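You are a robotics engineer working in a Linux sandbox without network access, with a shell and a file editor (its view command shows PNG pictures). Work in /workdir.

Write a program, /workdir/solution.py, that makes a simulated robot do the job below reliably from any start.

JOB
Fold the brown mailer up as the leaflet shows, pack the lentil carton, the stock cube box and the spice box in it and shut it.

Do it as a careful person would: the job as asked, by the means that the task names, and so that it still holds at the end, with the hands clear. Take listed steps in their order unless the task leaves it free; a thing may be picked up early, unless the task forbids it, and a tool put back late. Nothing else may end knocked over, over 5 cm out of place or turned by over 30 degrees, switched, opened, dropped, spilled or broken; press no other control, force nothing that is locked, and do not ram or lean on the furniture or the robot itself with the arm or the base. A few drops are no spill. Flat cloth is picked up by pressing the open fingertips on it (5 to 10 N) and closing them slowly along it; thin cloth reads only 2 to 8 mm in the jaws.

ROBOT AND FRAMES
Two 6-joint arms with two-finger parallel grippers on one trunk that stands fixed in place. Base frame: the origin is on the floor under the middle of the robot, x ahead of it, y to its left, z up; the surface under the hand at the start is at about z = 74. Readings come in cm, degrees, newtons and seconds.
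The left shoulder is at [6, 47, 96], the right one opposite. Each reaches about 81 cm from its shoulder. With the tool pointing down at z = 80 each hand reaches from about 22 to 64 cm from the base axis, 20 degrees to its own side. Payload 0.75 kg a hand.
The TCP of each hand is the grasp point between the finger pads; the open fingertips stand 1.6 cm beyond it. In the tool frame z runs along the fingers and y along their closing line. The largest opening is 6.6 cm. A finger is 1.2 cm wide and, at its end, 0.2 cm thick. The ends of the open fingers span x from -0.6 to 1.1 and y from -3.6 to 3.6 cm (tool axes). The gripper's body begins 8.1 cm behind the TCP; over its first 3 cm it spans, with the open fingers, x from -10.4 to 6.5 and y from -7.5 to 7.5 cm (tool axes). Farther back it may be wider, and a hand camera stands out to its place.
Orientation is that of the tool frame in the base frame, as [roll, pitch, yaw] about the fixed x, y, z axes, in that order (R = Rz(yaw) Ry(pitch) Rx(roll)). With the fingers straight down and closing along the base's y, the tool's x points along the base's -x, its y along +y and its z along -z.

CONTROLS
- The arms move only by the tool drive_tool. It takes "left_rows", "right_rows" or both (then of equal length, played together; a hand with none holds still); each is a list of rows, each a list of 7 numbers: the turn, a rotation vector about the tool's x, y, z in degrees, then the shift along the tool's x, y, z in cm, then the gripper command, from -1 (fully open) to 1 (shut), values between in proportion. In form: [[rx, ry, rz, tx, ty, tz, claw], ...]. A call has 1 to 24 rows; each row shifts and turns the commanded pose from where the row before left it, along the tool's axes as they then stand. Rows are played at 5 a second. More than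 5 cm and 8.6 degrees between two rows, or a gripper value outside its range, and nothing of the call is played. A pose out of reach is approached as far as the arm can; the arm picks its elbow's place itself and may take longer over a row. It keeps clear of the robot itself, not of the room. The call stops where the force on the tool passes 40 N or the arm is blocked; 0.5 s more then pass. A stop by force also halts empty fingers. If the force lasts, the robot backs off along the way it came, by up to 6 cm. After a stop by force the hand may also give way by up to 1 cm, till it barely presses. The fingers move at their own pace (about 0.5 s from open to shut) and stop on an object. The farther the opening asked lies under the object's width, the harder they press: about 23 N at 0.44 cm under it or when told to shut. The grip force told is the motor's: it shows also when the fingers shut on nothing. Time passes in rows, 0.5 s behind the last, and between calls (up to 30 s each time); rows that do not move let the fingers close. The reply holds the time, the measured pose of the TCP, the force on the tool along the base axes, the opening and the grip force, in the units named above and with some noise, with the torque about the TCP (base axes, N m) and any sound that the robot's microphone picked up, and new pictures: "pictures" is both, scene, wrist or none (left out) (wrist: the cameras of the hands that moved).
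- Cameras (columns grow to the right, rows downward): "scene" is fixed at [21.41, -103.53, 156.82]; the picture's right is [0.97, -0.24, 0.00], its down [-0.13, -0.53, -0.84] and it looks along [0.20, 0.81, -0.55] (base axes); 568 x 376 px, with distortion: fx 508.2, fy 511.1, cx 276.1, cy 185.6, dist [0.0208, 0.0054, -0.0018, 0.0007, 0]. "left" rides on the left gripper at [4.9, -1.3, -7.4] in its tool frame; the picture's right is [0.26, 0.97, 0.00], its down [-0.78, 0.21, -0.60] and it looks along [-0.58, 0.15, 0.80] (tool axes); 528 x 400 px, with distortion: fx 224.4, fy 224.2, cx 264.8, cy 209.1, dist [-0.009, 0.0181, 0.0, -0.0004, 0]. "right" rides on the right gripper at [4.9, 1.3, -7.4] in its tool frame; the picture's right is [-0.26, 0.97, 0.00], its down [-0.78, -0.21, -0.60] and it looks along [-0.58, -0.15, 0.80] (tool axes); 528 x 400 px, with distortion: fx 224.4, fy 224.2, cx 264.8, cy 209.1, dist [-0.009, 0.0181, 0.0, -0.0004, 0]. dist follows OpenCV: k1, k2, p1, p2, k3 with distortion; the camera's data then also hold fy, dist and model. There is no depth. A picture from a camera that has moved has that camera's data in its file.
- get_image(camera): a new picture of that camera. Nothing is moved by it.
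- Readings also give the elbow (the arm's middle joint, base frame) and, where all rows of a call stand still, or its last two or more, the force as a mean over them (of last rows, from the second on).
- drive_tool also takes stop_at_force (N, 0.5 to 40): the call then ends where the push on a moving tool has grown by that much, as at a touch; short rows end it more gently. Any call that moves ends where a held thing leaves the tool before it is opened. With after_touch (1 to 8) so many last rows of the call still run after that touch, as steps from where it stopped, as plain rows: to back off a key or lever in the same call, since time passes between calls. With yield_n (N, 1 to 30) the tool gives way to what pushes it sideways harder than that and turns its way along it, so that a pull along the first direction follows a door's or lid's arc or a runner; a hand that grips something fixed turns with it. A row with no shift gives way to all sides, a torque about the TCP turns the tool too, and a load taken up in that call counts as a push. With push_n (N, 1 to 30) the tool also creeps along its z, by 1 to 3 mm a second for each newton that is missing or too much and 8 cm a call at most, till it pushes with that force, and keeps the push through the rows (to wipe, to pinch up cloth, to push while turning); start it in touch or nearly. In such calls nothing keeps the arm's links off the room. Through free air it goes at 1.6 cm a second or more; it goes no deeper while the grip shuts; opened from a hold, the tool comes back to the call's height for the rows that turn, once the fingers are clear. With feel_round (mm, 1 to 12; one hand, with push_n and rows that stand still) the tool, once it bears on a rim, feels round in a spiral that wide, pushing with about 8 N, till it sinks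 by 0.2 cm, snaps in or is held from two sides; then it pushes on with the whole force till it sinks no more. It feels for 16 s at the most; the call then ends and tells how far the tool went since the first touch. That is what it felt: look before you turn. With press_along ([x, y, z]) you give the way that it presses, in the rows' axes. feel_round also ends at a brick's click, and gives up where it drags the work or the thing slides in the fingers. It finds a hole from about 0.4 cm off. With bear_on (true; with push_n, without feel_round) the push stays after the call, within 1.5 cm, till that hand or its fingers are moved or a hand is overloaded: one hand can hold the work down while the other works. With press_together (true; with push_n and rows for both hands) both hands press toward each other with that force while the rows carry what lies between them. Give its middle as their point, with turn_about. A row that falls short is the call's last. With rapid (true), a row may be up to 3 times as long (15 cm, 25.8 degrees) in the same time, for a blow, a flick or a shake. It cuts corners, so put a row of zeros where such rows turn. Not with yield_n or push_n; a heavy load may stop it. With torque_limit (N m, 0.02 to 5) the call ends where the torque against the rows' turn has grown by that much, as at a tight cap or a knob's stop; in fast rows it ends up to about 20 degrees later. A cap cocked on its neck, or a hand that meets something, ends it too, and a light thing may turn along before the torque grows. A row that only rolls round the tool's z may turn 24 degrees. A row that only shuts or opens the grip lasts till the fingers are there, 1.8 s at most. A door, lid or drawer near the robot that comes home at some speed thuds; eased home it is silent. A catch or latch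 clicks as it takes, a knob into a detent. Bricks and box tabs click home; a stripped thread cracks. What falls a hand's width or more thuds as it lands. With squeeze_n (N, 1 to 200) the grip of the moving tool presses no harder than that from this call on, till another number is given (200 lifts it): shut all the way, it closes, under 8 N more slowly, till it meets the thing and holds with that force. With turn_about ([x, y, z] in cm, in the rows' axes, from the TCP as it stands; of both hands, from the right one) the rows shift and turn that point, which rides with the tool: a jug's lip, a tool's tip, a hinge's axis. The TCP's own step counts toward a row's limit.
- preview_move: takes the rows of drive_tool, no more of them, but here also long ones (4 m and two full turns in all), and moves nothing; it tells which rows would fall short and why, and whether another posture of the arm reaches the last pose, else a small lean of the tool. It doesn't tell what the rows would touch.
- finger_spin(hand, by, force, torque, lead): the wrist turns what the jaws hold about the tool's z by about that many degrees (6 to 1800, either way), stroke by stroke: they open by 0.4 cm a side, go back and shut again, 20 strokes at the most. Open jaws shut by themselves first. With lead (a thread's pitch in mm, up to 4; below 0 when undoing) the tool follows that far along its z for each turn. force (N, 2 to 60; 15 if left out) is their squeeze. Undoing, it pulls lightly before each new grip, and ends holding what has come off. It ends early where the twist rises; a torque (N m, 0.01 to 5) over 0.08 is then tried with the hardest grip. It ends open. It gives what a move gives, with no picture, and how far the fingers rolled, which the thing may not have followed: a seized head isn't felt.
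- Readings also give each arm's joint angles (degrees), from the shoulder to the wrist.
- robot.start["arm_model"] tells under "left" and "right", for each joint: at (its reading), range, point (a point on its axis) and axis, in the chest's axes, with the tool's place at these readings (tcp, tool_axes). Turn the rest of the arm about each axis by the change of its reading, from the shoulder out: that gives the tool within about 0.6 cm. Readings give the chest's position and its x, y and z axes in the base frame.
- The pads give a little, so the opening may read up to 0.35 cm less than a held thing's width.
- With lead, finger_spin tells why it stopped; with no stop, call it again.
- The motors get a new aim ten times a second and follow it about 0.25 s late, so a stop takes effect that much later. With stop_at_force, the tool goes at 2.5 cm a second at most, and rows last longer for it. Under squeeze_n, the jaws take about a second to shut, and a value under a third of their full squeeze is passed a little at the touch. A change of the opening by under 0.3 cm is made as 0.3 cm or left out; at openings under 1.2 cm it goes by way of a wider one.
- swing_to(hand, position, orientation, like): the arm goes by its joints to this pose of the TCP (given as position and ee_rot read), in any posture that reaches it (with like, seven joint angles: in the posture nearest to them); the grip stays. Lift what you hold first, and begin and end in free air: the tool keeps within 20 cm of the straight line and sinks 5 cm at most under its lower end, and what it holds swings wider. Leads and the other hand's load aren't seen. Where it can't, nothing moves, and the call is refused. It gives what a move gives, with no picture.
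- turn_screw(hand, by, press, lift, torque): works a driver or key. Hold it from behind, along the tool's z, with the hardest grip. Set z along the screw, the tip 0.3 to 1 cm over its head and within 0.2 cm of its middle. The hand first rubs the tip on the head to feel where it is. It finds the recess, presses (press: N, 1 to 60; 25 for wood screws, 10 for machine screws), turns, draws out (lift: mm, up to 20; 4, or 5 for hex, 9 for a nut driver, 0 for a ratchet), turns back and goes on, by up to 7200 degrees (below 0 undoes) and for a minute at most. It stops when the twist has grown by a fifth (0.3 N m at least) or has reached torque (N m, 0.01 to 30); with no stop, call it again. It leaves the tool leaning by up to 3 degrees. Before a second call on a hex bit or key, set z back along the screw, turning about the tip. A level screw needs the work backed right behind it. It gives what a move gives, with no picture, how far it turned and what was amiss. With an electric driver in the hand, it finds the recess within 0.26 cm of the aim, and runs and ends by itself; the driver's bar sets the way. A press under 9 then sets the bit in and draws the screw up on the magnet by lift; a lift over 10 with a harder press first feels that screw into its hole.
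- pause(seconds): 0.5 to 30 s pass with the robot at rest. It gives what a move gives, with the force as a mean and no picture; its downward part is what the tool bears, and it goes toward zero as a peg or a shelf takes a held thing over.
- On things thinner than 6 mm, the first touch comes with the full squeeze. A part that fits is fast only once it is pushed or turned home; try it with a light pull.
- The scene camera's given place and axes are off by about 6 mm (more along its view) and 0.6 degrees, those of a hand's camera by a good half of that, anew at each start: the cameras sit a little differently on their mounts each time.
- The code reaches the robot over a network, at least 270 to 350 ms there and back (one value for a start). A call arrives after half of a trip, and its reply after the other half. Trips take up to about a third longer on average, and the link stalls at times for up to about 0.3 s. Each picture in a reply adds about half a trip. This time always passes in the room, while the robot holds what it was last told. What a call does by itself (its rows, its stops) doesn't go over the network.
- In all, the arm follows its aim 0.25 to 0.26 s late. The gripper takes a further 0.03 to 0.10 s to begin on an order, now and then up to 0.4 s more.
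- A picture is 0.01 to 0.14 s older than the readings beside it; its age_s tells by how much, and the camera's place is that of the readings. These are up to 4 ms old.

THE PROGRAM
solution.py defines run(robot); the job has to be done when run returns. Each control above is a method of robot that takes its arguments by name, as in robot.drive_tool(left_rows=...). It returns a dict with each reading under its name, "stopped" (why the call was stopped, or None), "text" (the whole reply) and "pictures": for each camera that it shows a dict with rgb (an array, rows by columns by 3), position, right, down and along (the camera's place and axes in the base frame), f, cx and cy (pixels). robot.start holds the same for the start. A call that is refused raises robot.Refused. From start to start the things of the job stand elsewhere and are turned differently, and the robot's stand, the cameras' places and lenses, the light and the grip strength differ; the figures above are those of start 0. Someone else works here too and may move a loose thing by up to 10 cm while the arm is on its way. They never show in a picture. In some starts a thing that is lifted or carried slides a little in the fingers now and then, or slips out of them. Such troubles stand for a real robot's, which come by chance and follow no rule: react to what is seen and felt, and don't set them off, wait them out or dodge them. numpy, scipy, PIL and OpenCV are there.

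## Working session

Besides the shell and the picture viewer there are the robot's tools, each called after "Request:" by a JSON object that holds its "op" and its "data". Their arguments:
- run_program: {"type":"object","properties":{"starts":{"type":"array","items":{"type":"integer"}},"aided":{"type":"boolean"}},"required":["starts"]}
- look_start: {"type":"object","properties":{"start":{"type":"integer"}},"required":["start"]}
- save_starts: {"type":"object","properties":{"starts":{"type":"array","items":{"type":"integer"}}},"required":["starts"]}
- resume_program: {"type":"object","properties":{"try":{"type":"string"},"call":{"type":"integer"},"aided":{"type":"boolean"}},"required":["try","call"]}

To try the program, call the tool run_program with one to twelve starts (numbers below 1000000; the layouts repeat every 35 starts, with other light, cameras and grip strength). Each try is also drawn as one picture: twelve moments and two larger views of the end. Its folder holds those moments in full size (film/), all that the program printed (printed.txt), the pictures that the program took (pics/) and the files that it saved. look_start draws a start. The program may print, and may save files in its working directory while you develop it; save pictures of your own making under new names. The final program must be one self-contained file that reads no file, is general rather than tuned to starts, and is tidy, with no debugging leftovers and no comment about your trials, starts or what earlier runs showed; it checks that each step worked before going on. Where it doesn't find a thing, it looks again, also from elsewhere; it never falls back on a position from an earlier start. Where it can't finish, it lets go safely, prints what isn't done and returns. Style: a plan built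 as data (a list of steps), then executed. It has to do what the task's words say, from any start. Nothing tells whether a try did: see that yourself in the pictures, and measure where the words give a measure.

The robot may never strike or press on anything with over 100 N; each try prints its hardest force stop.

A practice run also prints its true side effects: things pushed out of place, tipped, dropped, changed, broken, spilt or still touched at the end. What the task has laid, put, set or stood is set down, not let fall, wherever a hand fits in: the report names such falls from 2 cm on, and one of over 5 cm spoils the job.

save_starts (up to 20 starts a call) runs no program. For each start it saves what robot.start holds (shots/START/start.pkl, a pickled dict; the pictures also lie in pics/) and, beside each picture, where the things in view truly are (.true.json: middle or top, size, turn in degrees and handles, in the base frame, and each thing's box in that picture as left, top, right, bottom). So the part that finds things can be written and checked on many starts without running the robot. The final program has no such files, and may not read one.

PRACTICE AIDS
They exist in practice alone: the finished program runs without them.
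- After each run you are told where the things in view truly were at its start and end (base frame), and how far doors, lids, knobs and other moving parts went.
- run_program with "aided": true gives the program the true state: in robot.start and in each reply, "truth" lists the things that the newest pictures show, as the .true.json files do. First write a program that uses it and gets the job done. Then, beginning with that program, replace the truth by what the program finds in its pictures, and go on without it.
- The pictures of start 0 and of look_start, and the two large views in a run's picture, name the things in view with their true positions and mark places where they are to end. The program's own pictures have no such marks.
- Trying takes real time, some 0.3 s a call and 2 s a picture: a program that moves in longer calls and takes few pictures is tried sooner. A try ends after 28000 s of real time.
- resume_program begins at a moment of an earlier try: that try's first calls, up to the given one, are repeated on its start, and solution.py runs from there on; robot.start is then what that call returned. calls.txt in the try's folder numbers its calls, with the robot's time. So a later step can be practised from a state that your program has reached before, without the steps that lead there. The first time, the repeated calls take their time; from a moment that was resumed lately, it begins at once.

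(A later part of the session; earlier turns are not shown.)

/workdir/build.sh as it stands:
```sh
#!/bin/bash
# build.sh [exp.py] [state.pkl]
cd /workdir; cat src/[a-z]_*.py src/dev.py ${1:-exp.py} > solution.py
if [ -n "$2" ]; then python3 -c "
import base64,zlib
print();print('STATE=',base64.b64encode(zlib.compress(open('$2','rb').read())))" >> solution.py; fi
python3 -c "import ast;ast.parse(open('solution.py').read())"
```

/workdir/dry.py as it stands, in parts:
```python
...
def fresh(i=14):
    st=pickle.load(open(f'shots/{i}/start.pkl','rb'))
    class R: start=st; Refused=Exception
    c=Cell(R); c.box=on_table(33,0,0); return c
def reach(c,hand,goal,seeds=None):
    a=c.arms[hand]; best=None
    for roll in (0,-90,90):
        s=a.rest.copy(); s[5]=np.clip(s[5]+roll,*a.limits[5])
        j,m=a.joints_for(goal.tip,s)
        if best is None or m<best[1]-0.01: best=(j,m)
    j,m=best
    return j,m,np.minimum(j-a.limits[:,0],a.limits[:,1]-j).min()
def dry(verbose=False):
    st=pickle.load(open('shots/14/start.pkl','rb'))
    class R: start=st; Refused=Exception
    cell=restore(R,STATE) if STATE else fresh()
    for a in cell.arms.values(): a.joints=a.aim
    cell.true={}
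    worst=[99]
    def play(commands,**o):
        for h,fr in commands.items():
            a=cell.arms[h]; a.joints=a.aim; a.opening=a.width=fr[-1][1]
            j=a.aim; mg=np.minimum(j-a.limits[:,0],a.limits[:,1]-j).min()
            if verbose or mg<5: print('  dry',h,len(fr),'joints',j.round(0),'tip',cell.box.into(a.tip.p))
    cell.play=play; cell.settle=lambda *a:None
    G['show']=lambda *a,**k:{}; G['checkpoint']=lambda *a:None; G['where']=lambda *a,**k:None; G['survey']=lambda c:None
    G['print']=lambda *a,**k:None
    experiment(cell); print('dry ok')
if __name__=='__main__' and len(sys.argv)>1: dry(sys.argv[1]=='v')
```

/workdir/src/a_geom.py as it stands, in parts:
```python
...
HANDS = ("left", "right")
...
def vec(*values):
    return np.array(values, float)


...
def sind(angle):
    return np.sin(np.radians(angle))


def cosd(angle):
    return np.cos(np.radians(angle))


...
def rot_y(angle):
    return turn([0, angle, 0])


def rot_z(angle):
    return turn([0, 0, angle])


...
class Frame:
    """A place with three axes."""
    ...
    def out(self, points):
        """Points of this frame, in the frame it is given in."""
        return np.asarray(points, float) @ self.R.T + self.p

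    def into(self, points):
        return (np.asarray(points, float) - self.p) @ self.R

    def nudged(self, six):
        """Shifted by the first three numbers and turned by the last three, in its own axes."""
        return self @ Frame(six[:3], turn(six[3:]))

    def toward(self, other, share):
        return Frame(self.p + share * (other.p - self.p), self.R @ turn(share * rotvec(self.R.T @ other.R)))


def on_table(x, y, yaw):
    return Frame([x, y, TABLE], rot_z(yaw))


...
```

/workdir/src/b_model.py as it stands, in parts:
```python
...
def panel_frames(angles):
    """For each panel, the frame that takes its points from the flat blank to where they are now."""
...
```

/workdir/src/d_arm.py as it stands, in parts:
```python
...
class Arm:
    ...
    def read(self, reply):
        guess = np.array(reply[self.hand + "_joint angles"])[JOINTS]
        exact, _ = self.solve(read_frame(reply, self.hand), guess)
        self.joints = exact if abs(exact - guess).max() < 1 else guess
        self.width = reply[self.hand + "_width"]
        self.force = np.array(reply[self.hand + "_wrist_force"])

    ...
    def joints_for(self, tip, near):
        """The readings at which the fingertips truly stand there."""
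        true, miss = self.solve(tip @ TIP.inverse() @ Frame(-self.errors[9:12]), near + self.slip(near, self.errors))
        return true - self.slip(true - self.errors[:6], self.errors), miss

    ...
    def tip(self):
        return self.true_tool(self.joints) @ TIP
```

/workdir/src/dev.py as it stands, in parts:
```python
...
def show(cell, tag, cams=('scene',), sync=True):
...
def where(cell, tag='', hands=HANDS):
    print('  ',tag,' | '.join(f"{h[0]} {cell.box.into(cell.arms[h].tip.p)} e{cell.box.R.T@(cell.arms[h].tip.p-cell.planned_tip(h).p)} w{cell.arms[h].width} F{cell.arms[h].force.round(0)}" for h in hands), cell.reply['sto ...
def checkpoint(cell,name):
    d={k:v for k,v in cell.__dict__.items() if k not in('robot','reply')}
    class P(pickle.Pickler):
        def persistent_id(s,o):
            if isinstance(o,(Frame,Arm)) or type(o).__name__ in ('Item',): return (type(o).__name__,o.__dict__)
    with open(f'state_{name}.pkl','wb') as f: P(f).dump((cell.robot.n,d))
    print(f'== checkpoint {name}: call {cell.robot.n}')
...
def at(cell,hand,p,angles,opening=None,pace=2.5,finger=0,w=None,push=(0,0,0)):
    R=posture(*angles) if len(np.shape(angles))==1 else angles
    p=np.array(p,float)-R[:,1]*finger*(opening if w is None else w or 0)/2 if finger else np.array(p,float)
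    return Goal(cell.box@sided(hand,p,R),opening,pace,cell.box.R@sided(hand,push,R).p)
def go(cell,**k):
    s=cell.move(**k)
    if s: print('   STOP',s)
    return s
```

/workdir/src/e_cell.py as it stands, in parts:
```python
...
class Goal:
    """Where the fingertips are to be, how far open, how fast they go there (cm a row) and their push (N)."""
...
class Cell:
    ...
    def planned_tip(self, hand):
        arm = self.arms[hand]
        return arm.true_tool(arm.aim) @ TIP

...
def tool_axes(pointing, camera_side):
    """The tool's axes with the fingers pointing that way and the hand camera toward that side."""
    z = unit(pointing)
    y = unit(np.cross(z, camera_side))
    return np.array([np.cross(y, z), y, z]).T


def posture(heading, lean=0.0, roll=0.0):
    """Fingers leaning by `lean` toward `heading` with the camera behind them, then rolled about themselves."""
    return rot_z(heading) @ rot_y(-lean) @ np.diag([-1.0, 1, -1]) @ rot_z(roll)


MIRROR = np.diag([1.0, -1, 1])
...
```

Request:
{"op": "resume_program", "data": {"try": "011_start14", "call": 46, "aided": true}}

```text
start 14: the program ran to its end; ended at 127 s after 34 calls; force stops 0; side effects: none; picture: runs/015_start14/film.png
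truly, at the start (base frame, cm): brown mailer middle [30.8, -5.0, 74.1], turned -89.0 degrees; lentil carton middle [47.6, 31.2, 74.9], turned -108.0 degrees; brown mailer inside top [31.2, -5.0, 74.3], turned -89.0 degrees; stock cube box middle [53.2, 22.5, 74.9], turned -101.0 degrees; spice box middle [52.0, -25.6, 74.9], turned -78.0 degrees; brown mailer left inner wall middle [30.5, 14.2, 74.1], turned to 0.0 degrees (shut 90.0, open 0.0); brown mailer left wall top middle [30.5, 11.0, 74.1], turned to 0.0 degrees (shut 90.0, open 0.0); brown mailer back wall middle [39.6, -4.8, 74.1], turned to -0.0 degrees (shut 90.0, open 0.0); brown mailer right outer wall middle [31.1, -17.7, 74.1], turned to -0.0 degrees (shut 90.0, open 0.0); brown mailer left outer wall middle [30.6, 7.8, 74.1], turned to -0.0 degrees (shut 90.0, open 0.0); brown mailer right back ear middle [39.7, -16.9, 74.1], turned to 0.0 degrees (shut 90.0, open 0.0); brown mailer left back ear middle [39.3, 7.3, 74.1], turned to 0.0 degrees (shut 90.0, open 0.0); brown mailer right wall top middle [31.1, -21.0, 74.1], turned to 0.0 degrees (shut 90.0, open 0.0); brown mailer front wall middle [22.1, -5.1, 74.1], turned to 0.0 degrees (shut 90.0, open 0.0); brown mailer right front ear middle [22.4, -17.2, 74.1], turned to -0.0 degrees (shut 90.0, open 0.0); brown mailer left front ear middle [21.9, 7.0, 74.1], turned to -0.0 degrees (shut 90.0, open 0.0)
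truly, at the end (base frame, cm): brown mailer middle [31.8, -0.7, 74.2], turned -91.0 degrees; lentil carton middle [47.6, 31.2, 74.9], turned -108.0 degrees; brown mailer inside top [32.2, -0.7, 74.3], turned -91.0 degrees; stock cube box middle [53.2, 22.5, 74.9], turned -101.0 degrees; spice box middle [52.0, -25.6, 74.9], turned -78.0 degrees; brown mailer left inner wall middle [32.2, 18.5, 74.2], turned to 0.3 degrees (shut 90.0, open 0.0); brown mailer left wall top middle [32.1, 15.3, 74.2], turned to -0.3 degrees (shut 90.0, open 0.0); brown mailer left outer wall middle [32.1, 12.1, 74.2], turned to -0.0 degrees (shut 90.0, open 0.0); brown mailer right outer wall middle [31.5, -13.4, 74.2], turned to 0.0 degrees (shut 90.0, open 0.0); brown mailer front wall middle [23.0, -0.5, 74.2], turned to 0.1 degrees (shut 90.0, open 0.0); brown mailer back wall middle [40.6, -0.9, 74.2], turned to -0.0 degrees (shut 90.0, open 0.0); brown mailer left back ear middle [40.7, 11.2, 74.2], turned to 0.0 degrees (shut 90.0, open 0.0); brown mailer right front ear middle [22.8, -12.6, 74.2], turned to 0.1 degrees (shut 90.0, open 0.0); brown mailer right back ear middle [40.2, -13.0, 74.2], turned to 0.1 degrees (shut 90.0, open 0.0); brown mailer left front ear middle [23.4, 11.6, 74.2], turned to 0.0 degrees (shut 90.0, open 0.0); brown mailer right wall top middle [31.4, -16.7, 74.2], turned to 0.6 degrees (shut 90.0, open 0.0)
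truly, parts that move: brown mailer left inner wall turns from 90 (shut) to 0 (open) degrees: 0 at the start, 0 to 7.2 on the way, 0.3 at the end; brown mailer left wall top turns from 90 (shut) to 0 (open) degrees: 0 at the start, -0.3 to 2.8 on the way, -0.3 at the end; brown mailer back wall turns from 90 (shut) to 0 (open) degrees: -0 at the start, -0 to -0 on the way, -0 at the end; brown mailer right outer wall turns from 90 (shut) to 0 (open) degrees: -0 at the start, -0.1 to -0 on the way, 0 at the end; brown mailer left outer wall turns from 90 (shut) to 0 (open) degrees: -0 at the start, -0.1 to -0 on the way, -0 at the end; brown mailer right back ear turns from 90 (shut) to 0 (open) degrees: 0 at the start, 0 to 0.1 on the way, 0.1 at the end; brown mailer left back ear turns from 90 (shut) to 0 (open) degrees: 0 at the start, 0 to 0 on the way, 0 at the end; brown mailer right wall top turns from 90 (shut) to 0 (open) degrees: 0 at the start, 0 to 12.1 on the way, 0.6 at the end
k2 [[0.2, 0.72, 0.49], [0.19, 7.15, 0.34]] 6.43 [-3.7 -7.2 11. ] 8.4
[rock2] [32.3, 0.7, 74.1] -1.8 Rt=3 Ri=2
   rock8 [[0.24, 0.93, 1.12], [0.22, 7.27, 0.32]] 6.4 [-4.6 -8.4 13.9] 7.6
[rock8] [32.3, 0.9, 74.1] -1.1 Rt=6 Ri=6
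   rock22 [[0.43, 1.68, 2.53], [0.38, 7.34, 0.41]] 6.05 [-1.4 -5.1 12.8] 6.3
[rock22] [32.2, 1.3, 74.1] -0.7 Rt=12 Ri=13
[off] [32.0, 0.9, 74.2] -0.7 
   press [[0.09, 0.52, 0.07], [0.06, 7.1, 0.33]] 6.59 [-5.5 10.3 12.1] 0.1
   squeeze [[0.08, 1.19, 0.08], [0.01, 7.07, 0.34]] 5.89 [-3.9  6.2  9.4] 4.6
   rock2 [[0.06, 1.3, 0.45], [-0.0, 7.19, 0.35]] 5.89 [-3.1  6.3  7.3] 5.0
[rock2] [31.9, -0.3, 74.2] -1.1 Li=3
   rock8 [[0.08, 1.72, 1.07], [0.02, 7.08, 0.41]] 5.41 [-4.7  6.3  5.6] 4.4
[rock8] [31.7, -0.7, 74.2] -1.1 Lt=3 Li=7
[off] [31.8, -0.7, 74.2] -1.1 
== checkpoint nail: call 76
   STOP out of reach
time_s: 121.0
left_position: [32.49, 20.76, 82.61]
left_ee_rot: [179.9, -3.1, -178.8]
left_wrist_force: [4.4, -4.6, -2.3]
left_moment: [-0.01, -0.11, -0.02]
left_width: 6.59
left_gripper_force: 0.0
left_joint angles: [43.6, 19.3, 0.0, 112.0, 2.8, 51.1, 42.9]
left_elbow: [17.3, 36.31, 122.3]
right_position: [24.15, -5.4, 77.39]
right_ee_rot: [178.9, -3.0, -91.2]
right_wrist_force: [2.6, 1.0, 4.3]
right_moment: [-0.23, 0.25, 0.06]
right_width: 6.56
right_gripper_force: 0.0
right_joint angles: [66.5, 37.8, 0.0, 90.8, -0.2, 54.6, -22.2]
right_elbow: [15.2, -25.79, 116.1]
right hand out of reach, approached as far as the arm can: row 15 (row 15: the arm would meet the robot's body; short by 0.9 c
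    r [-8.2 -4.2  1.9] e[0. 0. 0.] w6.56 F[3. 1. 4.] 
    r [-0.6 -4.   7.2] e[-0.6 -0.  -0.8] w6.59 F[-4. -8.  1.] 
   STOP out of reach
time_s: 125.0
left_position: [32.46, 20.81, 82.63]
left_ee_rot: [179.9, -3.2, -178.8]
left_wrist_force: [3.8, -3.2, -3.3]
left_moment: [-0.01, -0.1, -0.02]
left_width: 6.59
left_gripper_force: 0.0
left_joint angles: [43.5, 19.2, 0.0, 112.1, 2.8, 51.1, 42.9]
left_elbow: [17.21, 36.3, 122.42]
right_position: [23.07, -5.56, 81.1]
right_ee_rot: [177.6, -3.8, -90.9]
right_wrist_force: [1.5, -1.0, 4.5]
right_moment: [-0.15, 0.21, 0.01]
right_width: 6.59
right_gripper_force: 0.1
right_joint angles: [67.2, 33.4, 0.0, 90.5, 0.9, 60.5, -22.3]
right_elbow: [14.3, -27.21, 117.77]
right hand out of reach, approached as far as the arm can: row 7 (row 7: the arm would meet the robot's body; short by 1.0 cm
    r [-9.3 -4.4  5.6] e[0. 0. 0.] w6.59 F[ 2. -1.  4.] 
    r [-0.1 -4.2  7.3] e[-0.1 -0.2 -0.7] w6.59 F[-5. -7.  2.]
```

```bash
cd /workdir && cat > lib_exp.py <<'E'
def hold(cell,hand,p,H=(90,20,0),force=14,w=6.6):
    go(cell,**{hand:[at(cell,hand,(*p,5),H,w),at(cell,hand,(*p,1.1),H)]},settle=0.15)
    go(cell,**{hand:[at(cell,hand,(*p,0.45),H,pace=0.3),at(cell,hand,(*p,0.45),H,push=(0,0,-force))]})
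def drag(cell,target,force=6):
    H=(90,20,0)
    g=lambda z,**k:{h:[at(cell,h,(0,-12,z),H,6.6,**k)] for h in HANDS}
    go(cell,**g(4)); go(cell,**g(1.0),settle=0.15)
    go(cell,**{h:[at(cell,h,(0,-12,0.4),H,pace=0.3),at(cell,h,(0,-12,0.4),H,push=(0,0,-force))] for h in HANDS})
    cell.box=target
    go(cell,**g(0.4,push=(0,0,-force),pace=1),settle=0.2)
    go(cell,**{h:[at(cell,h,(0,-12,0.4),H),at(cell,h,(0,-12,4),H)] for h in HANDS})
def nail(cell,hand,edge,heading,roll,W=6.5,rock=22,squeeze=8,press=22,side=2,tilt=1.8):
    d=rot_z(heading)@vec(1,0,0); edge=vec(*edge,0); up=vec(0,0,1)
    A=lambda lean:(heading,lean,roll)
    f=1 if posture(*A(0))[:,1]@d<0 else -1
    rear=lambda s,z,lean,**k:at(cell,hand,edge+s*d+z*up,A(lean),W,finger=f,**k)
    front=lambda s,z,lean,o=W,**k:at(cell,hand,edge+s*d+z*up,A(lean),o,finger=-f,w=W,**k)
    def wh(t):
        a=cell.arms[hand]; m=MIRROR if hand=='left' else np.eye(3); g=f if hand=='right' else -f
        print('  ',t,[(m@cell.box.into(a.tip.out([0,s*g*a.width/2,0]))-edge).round(2).tolist() for s in (1,-1)],a.width,a.force,cell.reply[hand+'_gripper_force'])
    go(cell,**{hand:[rear(-0.7,6,5),rear(-0.7,0.8,5)]},settle=0.1)
    go(cell,**{hand:[rear(-0.7,0.15,5,pace=0.3),rear(-0.7,0.15,5,push=(0,0,-1)),rear(0.3,0.15,5,pace=0.25,push=(0,0,-1))]})
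    P=side*d-press*up
    go(cell,**{hand:[front(0.3+W,0.42,tilt,pace=0.2,push=(0,0,-1)),front(0.3+W,0.42,tilt,push=-press*up),front(0.3+W,0.42,tilt,push=P)]}); wh('press')
    go(cell,**{hand:[front(0.3+W,0.42,tilt,o=0,push=P)]},squeeze_n=squeeze); wh('squeeze')
    go(cell,**{hand:[front(0.3+W,0.42,-4,o=0,pace=0.3,push=P),front(0.3+W,0.5,-rock,o=0,pace=2,push=P)]}); wh('rock'); show(cell,'rock',(hand,),False)
    go(cell,**{hand:[front(0.3+W,0.5,-rock,o=6.6,push=-press*up)]},squeeze_n=200)
    go(cell,**{hand:[front(0.3+W,0.5,-rock,o=6.6),front(W-0.3,1.5,-rock,o=6.6,pace=0.5),front(W-0.3,7,0,o=6.6)]}); show(cell,'off',('scene',))
E
sed -i 's#src/dev.py ${1#src/dev.py lib_exp.py ${1#' build.sh
cat > exp.py <<'E'
def experiment(cell):
    go(cell,left=[at(cell,'left',(0,-25,12),(90,10,0))])
    nail(cell,'right',(0,-21.97),90,90,W=6.1,rock=35)
    go(cell,right=[at(cell,'right',(0,-20,12),(90,10,0))])
    nail(cell,'left',(0,-21.97),90,90,W=6.1,rock=45,squeeze=10,press=25)
    checkpoint(cell,'nail')
E
./build.sh exp.py runs/011_start14/state_drag.pkl; python3 dry.py q 2>&1 | tail -5
```

```text
dry ok
```

Request:
{"op": "resume_program", "data": {"try": "011_start14", "call": 46, "aided": true}}

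```text
start 14: the program ran to its end; ended at 112 s after 20 calls; force stops 0; side effects: none; picture: runs/016_start14/film.png
truly, at the start (base frame, cm): brown mailer middle [30.8, -5.0, 74.1], turned -89.0 degrees; lentil carton middle [47.6, 31.2, 74.9], turned -108.0 degrees; brown mailer inside top [31.2, -5.0, 74.3], turned -89.0 degrees; stock cube box middle [53.2, 22.5, 74.9], turned -101.0 degrees; spice box middle [52.0, -25.6, 74.9], turned -78.0 degrees; brown mailer left inner wall middle [30.5, 14.2, 74.1], turned to 0.0 degrees (shut 90.0, open 0.0); brown mailer left wall top middle [30.5, 11.0, 74.1], turned to 0.0 degrees (shut 90.0, open 0.0); brown mailer back wall middle [39.6, -4.8, 74.1], turned to -0.0 degrees (shut 90.0, open 0.0); brown mailer right outer wall middle [31.1, -17.7, 74.1], turned to -0.0 degrees (shut 90.0, open 0.0); brown mailer left outer wall middle [30.6, 7.8, 74.1], turned to -0.0 degrees (shut 90.0, open 0.0); brown mailer right back ear middle [39.7, -16.9, 74.1], turned to 0.0 degrees (shut 90.0, open 0.0); brown mailer left back ear middle [39.3, 7.3, 74.1], turned to 0.0 degrees (shut 90.0, open 0.0); brown mailer right wall top middle [31.1, -21.0, 74.1], turned to 0.0 degrees (shut 90.0, open 0.0); brown mailer front wall middle [22.1, -5.1, 74.1], turned to 0.0 degrees (shut 90.0, open 0.0); brown mailer right front ear middle [22.4, -17.2, 74.1], turned to -0.0 degrees (shut 90.0, open 0.0); brown mailer left front ear middle [21.9, 7.0, 74.1], turned to -0.0 degrees (shut 90.0, open 0.0)
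truly, at the end (base frame, cm): brown mailer middle [31.9, 0.3, 74.2], turned -92.0 degrees; lentil carton middle [47.6, 31.2, 74.9], turned -108.0 degrees; brown mailer inside top [32.3, 0.3, 74.3], turned -92.0 degrees; stock cube box middle [53.2, 22.5, 74.9], turned -101.0 degrees; spice box middle [52.0, -25.6, 74.9], turned -78.0 degrees; brown mailer left inner wall middle [32.5, 19.3, 75.1], turned to 18.1 degrees (shut 90.0, open 0.0); brown mailer left wall top middle [32.4, 16.3, 74.2], turned to 0.4 degrees (shut 90.0, open 0.0); brown mailer left outer wall middle [32.3, 13.1, 74.2], turned to -0.0 degrees (shut 90.0, open 0.0); brown mailer right inner wall middle [31.4, -18.8, 74.6], turned to 9.8 degrees (shut 90.0, open 0.0); brown mailer left back ear middle [40.9, 12.2, 74.2], turned to 0.0 degrees (shut 90.0, open 0.0); brown mailer left front ear middle [23.6, 12.7, 74.2], turned to 0.0 degrees (shut 90.0, open 0.0); brown mailer right wall top middle [31.5, -15.7, 74.2], turned to 0.2 degrees (shut 90.0, open 0.0); brown mailer right outer wall middle [31.5, -12.4, 74.2], turned to -0.0 degrees (shut 90.0, open 0.0); brown mailer right back ear middle [40.2, -12.0, 74.2], turned to 0.1 degrees (shut 90.0, open 0.0); brown mailer right front ear middle [22.9, -11.5, 74.2], turned to 0.1 degrees (shut 90.0, open 0.0); brown mailer left lid wing middle [49.8, 10.6, 74.2], turned to 0.0 degrees (shut 90.0, open 0.0)
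truly, parts that move: brown mailer left inner wall turns from 90 (shut) to 0 (open) degrees: 0 at the start, -0.1 to 45 on the way, 18.1 at the end; brown mailer left wall top turns from 90 (shut) to 0 (open) degrees: 0 at the start, 0 to 4.6 on the way, 0.4 at the end; brown mailer back wall turns from 90 (shut) to 0 (open) degrees: -0 at the start, -0 to -0 on the way, -0 at the end; brown mailer right outer wall turns from 90 (shut) to 0 (open) degrees: -0 at the start, -0.2 to -0 on the way, -0 at the end; brown mailer left outer wall turns from 90 (shut) to 0 (open) degrees: -0 at the start, -0.2 to -0 on the way, -0 at the end; brown mailer right back ear turns from 90 (shut) to 0 (open) degrees: 0 at the start, 0 to 0.1 on the way, 0.1 at the end; brown mailer left back ear turns from 90 (shut) to 0 (open) degrees: 0 at the start, 0 to 0 on the way, 0 at the end; brown mailer right wall top turns from 90 (shut) to 0 (open) degrees: 0 at the start, 0 to 7.9 on the way, 0.2 at the end
   press [[0.27, 0.45, 0.1], [0.29, 6.52, 0.3]] 6.08 [-2.7 -6.5 16.2] 0.1
   squeeze [[0.3, 0.49, 0.1], [0.32, 6.51, 0.3]] 6.02 [-3.9 -6.7 17.6] 8.0
   rock [[0.57, 2.17, 3.58], [0.53, 7.05, 0.4]] 5.82 [-5.3 -9.3 21.4] 7.1
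[rock] [32.3, 1.0, 74.2] -1.1 Rt=8 Ri=30
[off] [32.0, 0.7, 74.2] -1.1 Ri=10
   press [[0.12, 0.31, 0.19], [0.1, 6.36, 0.34]] 6.05 [-4.9  6.2 18.4] 0.2
   squeeze [[0.13, 0.39, 0.18], [0.11, 6.36, 0.35]] 5.98 [-3.7  6.4 19.9] 9.4
   rock [[0.48, 2.86, 4.27], [0.4, 7.08, 0.4]] 5.73 [-8.  12.4 26.6] 6.3
[rock] [32.2, -0.3, 74.2] -1.8 Lt=3 Li=45 Ri=10
[off] [31.9, 0.3, 74.2] -1.8 Li=18 Ri=10
== checkpoint nail: call 66
```

```bash
cd /workdir && cat > exp.py <<'E'
def experiment(cell):
    L=lambda *a,**k:at(cell,'left',*a,**k); R=lambda *a,**k:at(cell,'right',*a,**k)
    drag(cell,on_table(34.5,0,25)); show(cell,'drag')
    go(cell,right=[R((0,-20,12),(90,10,0))],left=[L((10,-13,8),(90,0,90))])
    nail(cell,'left',(18.5,-13.6),90,90,W=5.6,rock=32,squeeze=9,press=22)
    checkpoint(cell,'wing')
    hold(cell,'right',(-3.3,-8.3),(90,48,0),w=3.6); where(cell,'hold',['right'])
    W=4; f=1 if posture(90,55,90)[2,1]<0 else -1
    def G(u,y,th,n=0,**k): return L((5.9+u*cosd(th)+n*sind(th),y,0.15+u*sind(th)-n*cosd(th)),(90,56,90-th),W,finger=f,**k)
    go(cell,left=[G(9,-14,0,-6),G(9,-14,0,-0.9)],settle=0.15)
    go(cell,left=[G(9,-13.5,0,-0.05,pace=0.3),G(9,-9.5,0,-0.05,pace=0.7)]); where(cell,'in',['left']); show(cell,'in',('left',),False)
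    go(cell,left=[G(8.8,-7.2,0,-0.9,pace=0.6)]); show(cell,'under',('left','scene'),False)
    last=6
    for th in (40,80,110,140):
        go(cell,left=[G(8.5,-7.2,t,pace=1.2) for t in np.linspace(last,th,5)[1:]]); last=th; where(cell,th); show(cell,th,('scene',),False)
    go(cell,left=[G(8.5,-7.2,t,pace=1.5) for t in np.linspace(last,60,7)[1:]]+[G(8.5,-16,60)]); show(cell,'rel',('scene','left'))
    checkpoint(cell,'back')
E
./build.sh exp.py runs/011_start14/state_drag.pkl; python3 dry.py q 2>&1 | tail -5
```

```text
  File "<string>", line 828, in experiment
  File "<string>", line 821, in nail
  File "<string>", line 793, in go
  File "<string>", line 563, in move
sol.Failed: the left hand cannot reach [47.  16.9 76. ]
```

```bash
cd /workdir && python3 - <<'E'
exec(open('/workdir/dry.py').read())
c=fresh()
for pose in [(34.5,0,25),(33,0,20),(33,3,20),(32,5,20),(33,0,30),(33,3,30),(31,6,10),(30,8,0),(33,5,25)]:
    c.box=on_table(*pose); out=[]
    for fw in (0,10,20,30):
        best=None
        for rock in range(0,60,2):
            R=rot_z(90)@rot_y(rock)@rot_z(-90)@rot_y(-fw)@posture(90,0,90)
            j,m,mg=reach(c,'left',at(c,'left',(18,-8.0,0.4),R,5.6,finger=-1))
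            if m>0.05 or mg<3: break
            best=rock
        out.append(best)
    print(pose,out)
E
```

```text
(34.5, 0, 25) [10, 14, 18, 20]
(33, 0, 20) [10, 14, 18, 22]
(33, 3, 20) [16, 20, 24, 28]
(32, 5, 20) [22, 26, 30, 34]
(33, 0, 30) [18, 20, 24, 24]
(33, 3, 30) [24, 26, 30, 32]
(31, 6, 10) [18, 26, 30, 36]
(30, 8, 0) [18, 26, 34, 40]
(33, 5, 25) [22, 28, 30, 34]
```

```bash
cd /workdir && cat >> lib_exp.py <<'E'
def fork(cell,hand,sg,top,stops,u=3.6,lean=48,gap=1.0,rest=70):
    f=1 if posture(90,55,90*sg)[2,1]<0 else -1
    def G(y,th,n=0.15,W=gap,**k): return at(cell,hand,(sg*(5.9+u*cosd(th)+n*sind(th)),y,0.15+u*sind(th)-n*cosd(th)),(90,lean,sg*(90-th)),W,finger=f,**k)
    m=lambda *g,**k:go(cell,**{hand:list(g)},**k)
    m(G(-16.3,0,-6,4),G(-16.3,0,-0.8,4),settle=0.15)
    m(G(-16,0,-0.05,4,pace=0.3),G(-10.6,0,-0.05,4,pace=0.7)); where(cell,'in',[hand]); show(cell,'in',(hand,),False)
    m(G(-10.5,4,0,2.5,pace=0.3),G(-10.4,10,0.1,pace=0.3))
    last=10
    for th in stops+[top]:
        m(*[G(np.interp(t,(10,50),(-10.4,-9.5)),t,pace=1.2) for t in np.linspace(last,th,5)[1:]]); last=th; where(cell,th); show(cell,th,('scene',),False)
    m(*[G(-9.5,t,pace=1.5) for t in np.linspace(last,rest,7)[1:]])
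    g=G(-9.5,rest,1,3); g2=Goal(g.tip.nudged([0,0,-9,0,0,0]),3)
    m(g,g2); show(cell,'rel',('scene',hand))
E
cat > exp.py <<'E'
def experiment(cell):
    L=lambda *a,**k:at(cell,'left',*a,**k); R=lambda *a,**k:at(cell,'right',*a,**k)
    drag(cell,on_table(33.5,2,14)); show(cell,'drag')
    go(cell,right=[R((0,-20,12),(90,10,0))],left=[L((8,-13,8),(90,0,90))])
    nail(cell,'left',(8.6,-15.03),90,90,W=6.15,rock=32,squeeze=9,press=22)
    checkpoint(cell,'ear')
    hold(cell,'right',(-3.3,-8.3),(90,48,0),w=3.6); where(cell,'hold',['right'])
    fork(cell,'left',1,140,[40,80,110])
    checkpoint(cell,'back')
E
./build.sh exp.py runs/011_start14/state_drag.pkl; sed -i "s/    experiment(cell); print('dry ok')/    experiment(cell); print('dry ok')/" dry.py; python3 dry.py q 2>&1 | tail -5
```

```text
  File "<string>", line 833, in fork
  File "<string>", line 827, in <lambda>
  File "<string>", line 793, in go
  File "<string>", line 563, in move
sol.Failed: the left hand cannot reach [35.  12.3 77.2]
```

```bash
cd /workdir && python3 dry.py v 2>&1 | grep "dry left" | tail -8
```

```text
  dry left 1 joints [ 49.  59.  55. -11.  97.  65.] tip [ 8.6 11.2  2.1]
  dry left 16 joints [42. 30. 93.  3. 59. 56.] tip [ 8.6 12.3  7. ]
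  dry left 10 joints [ 22.  31. 127. 107.  40. -61.] tip [ 9.5 15.   2.4]
  dry left 11 joints [ 29.  36. 118. 110.  36. -55.] tip [9.5 9.3 1.7]
  dry left 5 joints [ 29.  36. 119. 111.  37. -68.] tip [ 9.4 10.1  1. ]
  dry left 8 joints [ 31.  33. 120. 110.  35. -95.] tip [8.4 9.5 2.6]
  dry left 8 joints [  34.   29.  124.  115.   34. -136.] tip [6.2 9.4 3.7]
  dry left 8 joints [  36.   28.  128.  121.   34. -171.] tip [4.3 9.6 3.5]
```

```bash
cd /workdir && sed -i 's/posture(90,55,90\*sg)/posture(90,55,-90*sg)/; s/(90,lean,sg\*(90-th))/(90,lean,sg*(-90-th))/' lib_exp.py && sed -i "s/(90,0,90))\])/(90,0,-90))])/; s/(8.6,-15.03),90,90/(8.6,-15.03),90,-90/" exp.py && ./build.sh exp.py runs/011_start14/state_drag.pkl; python3 dry.py v 2>&1 | grep "dry left\|ok\|Fail" | tail -12
```

```text
  dry left 5 joints [ 48.  27. 121.  34.  19. -56.] tip [ 0.  12.   0.4]
  dry left 4 joints [ 48.  21. 121.  27.  24. -48.] tip [-0. 12.  4.]
  dry left 14 joints [  43.   27.   97.    3.   59. -123.] tip [ 8. 13.  8.]
  dry left 4 joints [  41.   34.  101.    7.   43. -127.] tip [ 8.6 12.7  1.1]
  dry left 8 joints [  42.   36.   99.    7.   44. -127.] tip [ 8.6 11.7  0.4]
  dry left 10 joints [  43.   37.   96.    4.   48. -124.] tip [ 8.6 11.7  0.3]
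  dry left 1 joints [  43.   37.   96.    4.   48. -124.] tip [ 8.6 11.7  0.3]
  dry left 6 joints [  50.   58.   57.  -11.   97. -114.] tip [ 8.6 11.2  2.1]
  dry left 1 joints [  50.   58.   57.  -11.   97. -114.] tip [ 8.6 11.2  2.1]
  dry left 16 joints [  43.   29.   94.    3.   58. -123.] tip [ 8.6 12.3  7. ]
    experiment(cell); print('dry ok')
sol.Failed: the left hand cannot reach [39.  18.  81.5]
```

```bash
cd /workdir && sed -i "s/(90,0,-90))\])/(90,0,90))])/; s/(8.6,-15.03),90,-90/(8.6,-15.03),90,90/" exp.py && sed -i "s/^    fork(cell,'left',1,140/    go(cell,left=[L((9.5,-15,9),(90,48,r)) for r in (90,180,270)])\n&/" exp.py && ./build.sh exp.py runs/011_start14/state_drag.pkl; python3 dry.py v 2>&1 | grep "dry left\|ok\|Fail" | tail -10
```

```text
  dry left 4 joints [ 23.  31. 128. 109.  40. 118.] tip [ 9.5 15.   2.4]
  dry left 11 joints [ 30.  35. 119. 112.  35. 123.] tip [9.5 9.3 1.7]
  dry left 5 joints [ 29.  36. 121. 113.  36. 110.] tip [ 9.4 10.1  1. ]
  dry left 8 joints [ 31.  33. 122. 113.  35.  83.] tip [8.4 9.5 2.6]
  dry left 8 joints [ 33.  30. 125. 117.  35.  41.] tip [6.2 9.4 3.7]
  dry left 8 joints [ 35.  29. 128. 122.  35.   7.] tip [4.3 9.6 3.5]
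  dry left 8 joints [ 37.  31. 129. 128.  36. -28.] tip [2.9 9.8 2.3]
  dry left 12 joints [ 33.  30. 124. 115.  35.  52.] tip [6.8 9.4 3.6]
  dry left 5 joints [ 24.  15. 135.  99.  37.  63.] tip [ 6.7 15.8  9.6]
dry ok
```

Request:
{"op": "resume_program", "data": {"try": "011_start14", "call": 46, "aided": true}}

```text
start 14: the program ran to its end; ended at 141 s after 47 calls; force stops 0; side effects: none; picture: runs/017_start14/film.png
truly, at the start (base frame, cm): brown mailer middle [30.8, -5.0, 74.1], turned -89.0 degrees; lentil carton middle [47.6, 31.2, 74.9], turned -108.0 degrees; brown mailer inside top [31.2, -5.0, 74.3], turned -89.0 degrees; stock cube box middle [53.2, 22.5, 74.9], turned -101.0 degrees; spice box middle [52.0, -25.6, 74.9], turned -78.0 degrees; brown mailer left inner wall middle [30.5, 14.2, 74.1], turned to 0.0 degrees (shut 90.0, open 0.0); brown mailer left wall top middle [30.5, 11.0, 74.1], turned to 0.0 degrees (shut 90.0, open 0.0); brown mailer back wall middle [39.6, -4.8, 74.1], turned to -0.0 degrees (shut 90.0, open 0.0); brown mailer right outer wall middle [31.1, -17.7, 74.1], turned to -0.0 degrees (shut 90.0, open 0.0); brown mailer left outer wall middle [30.6, 7.8, 74.1], turned to -0.0 degrees (shut 90.0, open 0.0); brown mailer right back ear middle [39.7, -16.9, 74.1], turned to 0.0 degrees (shut 90.0, open 0.0); brown mailer left back ear middle [39.3, 7.3, 74.1], turned to 0.0 degrees (shut 90.0, open 0.0); brown mailer right wall top middle [31.1, -21.0, 74.1], turned to 0.0 degrees (shut 90.0, open 0.0); brown mailer front wall middle [22.1, -5.1, 74.1], turned to 0.0 degrees (shut 90.0, open 0.0); brown mailer right front ear middle [22.4, -17.2, 74.1], turned to -0.0 degrees (shut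 90.0, open 0.0); brown mailer left front ear middle [21.9, 7.0, 74.1], turned to -0.0 degrees (shut 90.0, open 0.0)
truly, at the end (base frame, cm): brown mailer middle [31.8, 0.6, 74.2], turned -75.0 degrees; lentil carton middle [47.6, 31.2, 74.9], turned -108.0 degrees; brown mailer inside top [32.2, 0.7, 74.3], turned -75.0 degrees; stock cube box middle [53.2, 22.5, 74.9], turned -101.0 degrees; spice box middle [52.0, -25.6, 74.9], turned -78.0 degrees; brown mailer right outer wall middle [35.2, -11.7, 74.2], turned to 0.6 degrees (shut 90.0, open 0.0); brown mailer right front ear middle [26.7, -13.4, 74.2], turned to 1.3 degrees (shut 90.0, open 0.0); brown mailer left lid wing middle [41.7, 14.5, 83.2], turned to 1.4 degrees (shut 90.0, open 0.0); brown mailer right wall top middle [36.0, -14.9, 74.2], turned to 0.4 degrees (shut 90.0, open 0.0); brown mailer left back ear middle [36.0, 14.3, 76.3], turned to -0.3 degrees (shut 90.0, open 0.0); brown mailer right back ear middle [42.4, -9.1, 76.3], turned to 0.5 degrees (shut 90.0, open 0.0); brown mailer front wall middle [23.3, -1.8, 74.2], turned to 0.4 degrees (shut 90.0, open 0.0); brown mailer right inner wall middle [36.9, -17.9, 74.3], turned to -0.0 degrees (shut 90.0, open 0.0); brown mailer back wall middle [39.3, 2.6, 76.4], turned to 50.8 degrees (shut 90.0, open 0.0); brown mailer left wall top middle [27.6, 16.0, 74.2], turned to 0.4 degrees (shut 90.0, open 0.0); brown mailer left inner wall middle [26.7, 19.0, 74.2], turned to 0.0 degrees (shut 90.0, open 0.0)
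truly, parts that move: brown mailer left inner wall turns from 90 (shut) to 0 (open) degrees: 0 at the start, 0 to 0 on the way, 0 at the end; brown mailer left wall top turns from 90 (shut) to 0 (open) degrees: 0 at the start, 0 to 0.4 on the way, 0.4 at the end; brown mailer back wall turns from 90 (shut) to 0 (open) degrees: -0 at the start, -0 to 57.8 on the way, 50.8 at the end; brown mailer right outer wall turns from 90 (shut) to 0 (open) degrees: -0 at the start, -0 to 5.8 on the way, 0.6 at the end; brown mailer left outer wall turns from 90 (shut) to 0 (open) degrees: -0 at the start, -0.1 to 0.1 on the way, 0.1 at the end; brown mailer right back ear turns from 90 (shut) to 0 (open) degrees: 0 at the start, -5.6 to 1.4 on the way, 0.5 at the end; brown mailer left back ear turns from 90 (shut) to 0 (open) degrees: 0 at the start, -20.7 to 37.8 on the way, -0.3 at the end; brown mailer right wall top turns from 90 (shut) to 0 (open) degrees: 0 at the start, 0 to 0.4 on the way, 0.4 at the end
[drag] [32.6, 1.8, 74.2] 11.7 
   press [[0.17, 0.31, 0.14], [0.14, 6.49, 0.33]] 6.18 [-3.3  5.7 19.5] 0.1
   squeeze [[0.18, 0.37, 0.15], [0.14, 6.5, 0.33]] 6.14 [-3.7  4.5 20.5] 8.8
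   rock [[0.4, 1.94, 3.38], [0.34, 6.98, 0.39]] 5.86 [-7.8  9.7 21.2] 7.9
[rock] [32.9, 1.2, 74.2] 11.0 Lbe=37
[off] [32.8, 1.4, 74.1] 11.0 Lbe=14
== checkpoint ear: call 69
   hold r [-2.5 -8.   0.8] e[0.8 0.3 0.3] w3.58 F[-2. -1. 17.] 
   in l [9.7 9.3 1.7] e[0.2 0.  0. ] w3.97 F[-5.  5.  8.] 
[in] [32.8, 1.4, 74.1] 11.0 Lbe=31
   40 l [8.9 9.8 2.3] e[ 0.5  0.4 -0.4] w1.06 F[ 7. -1. -9.] | r [-2.4 -7.9  0.8] e[0.9 0.4 0.4] w3.58 F[-2. -1. 18.] 
[40] [33.1, 1.2, 74.6] 9.1 t2 Lbe=38 Rfe=2 Rbe=1 Ro=3
   80 l [ 7.2 10.2  3.4] e[ 1.1  0.8 -0.3] w1.18 F[ 8. -1. -9.] | r [-2.3 -8.   0.9] e[1.  0.3 0.4] w3.62 F[-3. -3. 22.] 
[80] [33.4, 1.1, 74.9] 7.6 t4 Lbe=28 Rfe=4 Ro=4
   110 l [ 6.5 10.7  3.4] e[ 2.2  1.1 -0.1] w1.18 F[ 8.  4. -5.] | r [-2.3 -8.   0.9] e[1.  0.3 0.5] w3.62 F[-2. -4. 21.] 
[110] [33.3, 1.2, 75.2] 8.7 t6 Lbe=12 Rfe=6 Rbe=-6 Ro=6
   STOP stopped in row 8 (left hand): the held thing left the tool; the commanded pose is now the measured one
   140 l [ 3.8 10.3  2.1] e[0. 0. 0.] w1.06 F[ 1. -2.  0.] | r [-2.5 -7.9  0.8] e[0.8 0.4 0.3] w3.58 F[-0.  0.  1.] stopped in row 8 (left hand): the held thing left the tool; the commanded pose is now the measured one
[140] [31.7, 1.0, 74.2] 15.8 Lbe=-21 Rfe=1
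[rel] [31.8, 0.6, 74.2] 15.1 B=51 Lw=1 Rfe=1
== checkpoint back: call 93
```

```bash
cd /workdir && python3 - <<'E'
s=open('lib_exp.py').read()
s=s[:s.index('def fork(')]+'''def swing(cell,hand,wall,top=160,skew=37,K=0.5,verbose=True):
    other='right' if hand=='left' else 'left'
    sg=1 if wall=='back' else -1; ear=f'right {wall} ear'; u=3.0
    grip=Frame((sg*(5.9+u),-10.4,0.15),tool_axes((-sg*sind(skew),cosd(skew),0),(sg,0,0)))
    alpha=lambda t:np.interp(t,(0,10,85,100,160),(55,55,0,-3,-45))
    def pose(t): return panel_frames({wall:t,ear:alpha(t)})[ear]@grip
    def force(t,peak):
        M=max(0,K*(t-max(0,0.55*(peak-12)))); F=M/3.6
        A=np.interp(t,(0,20,70,90,120,160),(0,4,6,15,14,4))
        return F*vec(-sg*sind(t),0,cosd(t))-A*vec(sg*cosd(t),0,sind(t))
    def G(t,peak=None,W=0,**k): p=pose(t); return at(cell,hand,p.p,p.R,W,push=force(t,peak or t),**k)
    R=pose(0).R; f=1 if R[2,1]<0 else -1
    E=lambda y,z,W=4,**k:at(cell,hand,(sg*(5.9+u),y,z),R,W,finger=f,**k)
    m=lambda *g,**k:go(cell,**{hand:list(g)},**k)
    m(E(-16.3,6),E(-16.3,1),settle=0.15)
    m(E(-16,0.35,pace=0.3),E(-11,0.35,pace=0.7)); 
    m(E(-10.8,0.5,3,pace=0.1),E(-10.6,0.6,2,pace=0.1),E(-10.4,0.7,1,pace=0.1),G(0,W=1,pace=0.3),settle=0.2); m(G(0),squeeze_n=200); where(cell,'in',[hand]); show(cell,'in',(hand,),False)
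    last=0
    for th in (45,98):
        if m(*[G(t,pace=1.2) for t in np.linspace(last,th,6)[1:]]): return
        last=th; where(cell,th); show(cell,th,('scene',hand),False)
    a=cell.arms[other]; t=cell.planned_tip(other)
    go(cell,**{other:[Goal(t),Goal(Frame(t.p+(0,0,2),t.R)),at(cell,other,(-3,-22,9),(80,40,0))]})
    for th in (98,130,top):
        if th>last and m(*[G(t,pace=1.2) for t in np.linspace(last,th,6)[1:]]): return
        last=th; where(cell,th,[hand]); show(cell,th,('scene',hand),False)
    m(*[G(t,top,pace=1.5) for t in np.linspace(last,85,8)[1:]])
    p=pose(85); g=at(cell,hand,p.p,p.R,0); m(g); m(Goal(g.tip,3)); m(Goal(g.tip.nudged([0,0,-9,0,0,0]),3)); show(cell,'rel',('scene',hand))
'''
open('lib_exp.py','w').write(s)
E
cat > exp.py <<'E'
def experiment(cell):
    L=lambda *a,**k:at(cell,'left',*a,**k); R=lambda *a,**k:at(cell,'right',*a,**k)
    hold(cell,'right',(-3,0),(70,35,0),w=5,force=20); where(cell,'hold',['right'])
    go(cell,left=[L((9.5,-15,9),(90,48,r)) for r in (90,180,270)])
    swing(cell,'left','back')
    checkpoint(cell,'back')
E
./build.sh exp.py runs/017_start14/state_ear.pkl; python3 dry.py v 2>&1 | grep "dry\|ok\|Fail" | tail -16
```

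```text
  dry right 11 joints [ 57.  39. 101.  61.  18. -80.] tip [-3.   0.   1.1]
  dry right 10 joints [ 57.  39. 101.  64.  18. -83.] tip [-3.  -0.   0.4]
  dry left 33 joints [ 23.  20. 125.  89.  40. 140.] tip [ 9.5 15.   9. ]
  File "/workdir/dry.py", line 31, in <module>
    if __name__=='__main__' and len(sys.argv)>1: dry(sys.argv[1]=='v')
  File "/workdir/dry.py", line 30, in dry
    experiment(cell); print('dry ok')
sol.Failed: the left hand cannot reach [39.5 17.7 81.1]
```

```bash
cd /workdir && cat >> dry.py <<'E'
def configs(c,hand,goals,label=''):
    "joint ranges along a path for both wrist branches, without limits"
    a=c.arms[hand]; lim=a.limits.copy(); a.limits=np.array([[-999,999]]*6,float); a.limits[1:3]=lim[1:3]
    best=None
    for j4 in (0,60,-60):
        s=a.rest.copy(); s[3]=j4
        j,m=a.joints_for(goals[0].tip,s)
        if best is None or m<best[1]-0.01: best=(j,m)
    j0=best[0]
    for flip in (0,1):
        j=j0.copy()
        if flip: j[3]+=180; j[4]*=-1; j[5]+=180
        J=[];miss=0
        for g0,g1 in zip([goals[0]]+goals[:-1],goals):
            for sh in (0.25,0.5,0.75,1):
                j,m=a.joints_for(g0.tip.toward(g1.tip,sh),j); J.append(j); miss=max(miss,m)
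        J=np.array(J)
        for k in (3,5): J[:,k]-=360*np.round((J[:,k].max()+J[:,k].min())/720)
        mg=np.minimum(J-lim[:,0],lim[:,1]-J).min()
        print(label,'j5' ,'+' if J[0,4]>0 else '-',' '.join(f"{lo:.0f}..{hi:.0f}" for lo,hi in zip(J.min(0),J.max(0))),f'miss {miss:.1f} margin {mg:.0f} sing {abs(J[:,4]).min():.0f}')
    a.limits=lim
E
python3 - <<'E'
exec(open('/workdir/dry.py').read())
c=fresh()
for wall,pose_ in (('back',(33,2,10)),('front',(36,0,0))):
  c.box=on_table(*pose_)
  for cam in (1,-1):
    sg=1 if wall=='back' else -1; ear=f'right {wall} ear'; u=3.0; skew=37
    grip=Frame((sg*(5.9+u),-10.4,0.15),tool_axes((-sg*sind(skew),cosd(skew),0),(sg*cam,0,0)))
    alpha=lambda t:np.interp(t,(0,10,85,100,160),(55,55,0,-3,-45))
    P=[panel_frames({wall:t,ear:alpha(t)})[ear]@grip for t in range(0,161,10)]
    configs(c,'left',[at(c,'left',p.p,p.R) for p in P],f'{wall} cam{cam}')
E
```

```text
back cam1 j5 + 26..51 28..53 80..131 47..189 21..74 -106..178 miss 0.0 margin -14 sing 21
back cam1 j5 - 26..52 28..53 80..131 -133..9 -74..-21 -286..-2 miss 0.0 margin -111 sing 21
back cam-1 j5 + 25..53 28..54 77..131 47..192 22..75 -287..-1 miss 0.0 margin -112 sing 22
back cam-1 j5 - 25..53 28..54 77..131 -133..12 -75..-22 -107..179 miss 0.0 margin -4 sing 22
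front cam1 j5 + 35..73 25..39 102..134 57..225 20..54 -144..151 miss 0.0 margin -50 sing 20
front cam1 j5 - 35..73 25..39 102..134 -123..45 -53..-20 -324..-29 miss 0.0 margin -149 sing 20
front cam-1 j5 + 35..74 25..41 100..135 56..226 21..54 -324..-28 miss 0.0 margin -149 sing 21
front cam-1 j5 - 35..74 25..41 100..135 -124..46 -54..-20 -144..152 miss 0.0 margin 23 sing 20
```

```bash
cd /workdir && python3 - <<'E' | grep -v "margin -[0-9][0-9][0-9]"
exec(open('/workdir/dry.py').read())
c=fresh()
for wall,pose_,skew,a0,a1 in (('back',(33,2,0),37,55,-45),('back',(33,2,0),30,50,-40),('back',(33,2,10),30,50,-40),('back',(33,-2,10),30,50,-40),('front',(36,0,0),30,50,-40),('front',(36,0,15),30,50,-40)):
  c.box=on_table(*pose_)
  for cam in (1,-1):
    sg=1 if wall=='back' else -1; ear=f'right {wall} ear'; u=3.0
    grip=Frame((sg*(5.9+u),-10.4,0.15),tool_axes((-sg*sind(skew),cosd(skew),0),(sg*cam,0,0)))
    alpha=lambda t:np.interp(t,(0,10,85,100,160),(a0,a0,0,-3,a1))
    P=[panel_frames({wall:t,ear:alpha(t)})[ear]@grip for t in range(0,161,10)]
    configs(c,'left',[at(c,'left',p.p,p.R) for p in P],f'{wall} {pose_} {skew} cam{cam}')
E
```

```text
back (33, 2, 0) 37 cam1 j5 + 26..45 29..61 61..127 41..156 20..86 -87..181 miss 0.0 margin -6 sing 20
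back (33, 2, 0) 37 cam1 j5 - 26..45 29..61 61..127 -139..-24 -86..-20 -267..1 miss 0.0 margin -92 sing 20
back (33, 2, 0) 37 cam-1 j5 + 27..46 29..63 57..128 41..159 20..87 -269..2 miss 0.0 margin -94 sing 20
back (33, 2, 0) 37 cam-1 j5 - 27..46 29..63 57..128 -139..-20 -87..-20 -89..182 miss 0.0 margin -7 sing 20
back (33, 2, 0) 30 cam1 j5 + 25..39 31..56 73..127 48..135 28..75 -69..172 miss 0.0 margin 3 sing 28
back (33, 2, 0) 30 cam1 j5 - 25..40 31..56 73..127 -132..-45 -75..-28 -249..-8 miss 0.0 margin -74 sing 28
back (33, 2, 0) 30 cam-1 j5 + 25..41 31..57 70..128 47..137 28..76 -250..-7 miss 0.0 margin -75 sing 28
back (33, 2, 0) 30 cam-1 j5 - 25..41 31..57 70..128 -133..-43 -76..-28 -70..173 miss 0.0 margin 2 sing 28
back (33, 2, 10) 30 cam1 j5 + 25..46 29..48 89..132 55..163 28..65 -83..169 miss 0.0 margin 6 sing 28
back (33, 2, 10) 30 cam1 j5 - 25..46 29..48 89..132 -125..-17 -65..-28 -263..-11 miss 0.0 margin -88 sing 28
back (33, 2, 10) 30 cam-1 j5 + 25..48 29..50 87..133 55..165 28..65 -264..-11 miss 0.0 margin -89 sing 28
back (33, 2, 10) 30 cam-1 j5 - 25..48 29..50 87..133 -125..-14 -65..-28 -84..169 miss 0.0 margin 6 sing 28
back (33, -2, 10) 30 cam1 j5 + 29..51 32..51 84..126 56..169 24..64 -84..173 miss 0.0 margin 2 sing 24
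back (33, -2, 10) 30 cam1 j5 - 29..51 32..51 84..126 -124..-11 -64..-24 -264..-7 miss 0.0 margin -89 sing 24
back (33, -2, 10) 30 cam-1 j5 + 29..52 31..52 81..126 55..172 24..65 -266..-6 miss 0.0 margin -91 sing 24
back (33, -2, 10) 30 cam-1 j5 - 29..52 31..52 81..126 -125..-8 -65..-24 -86..174 miss 0.0 margin 1 sing 24
front (36, 0, 0) 30 cam1 j5 + 35..67 27..38 109..137 70..203 24..53 -127..135 miss 0.0 margin -28 sing 24
front (36, 0, 0) 30 cam-1 j5 - 34..68 27..39 107..137 -111..25 -52..-25 -128..137 miss 0.0 margin 31 sing 25
front (36, 0, 15) 30 cam1 j5 + 41..80 28..35 121..138 95..243 25..53 -143..127 miss 0.0 margin -68 sing 25
front (36, 0, 15) 30 cam-1 j5 - 40..81 28..34 120..138 -87..65 -51..-25 -144..129 miss 0.0 margin 31 sing 25
```

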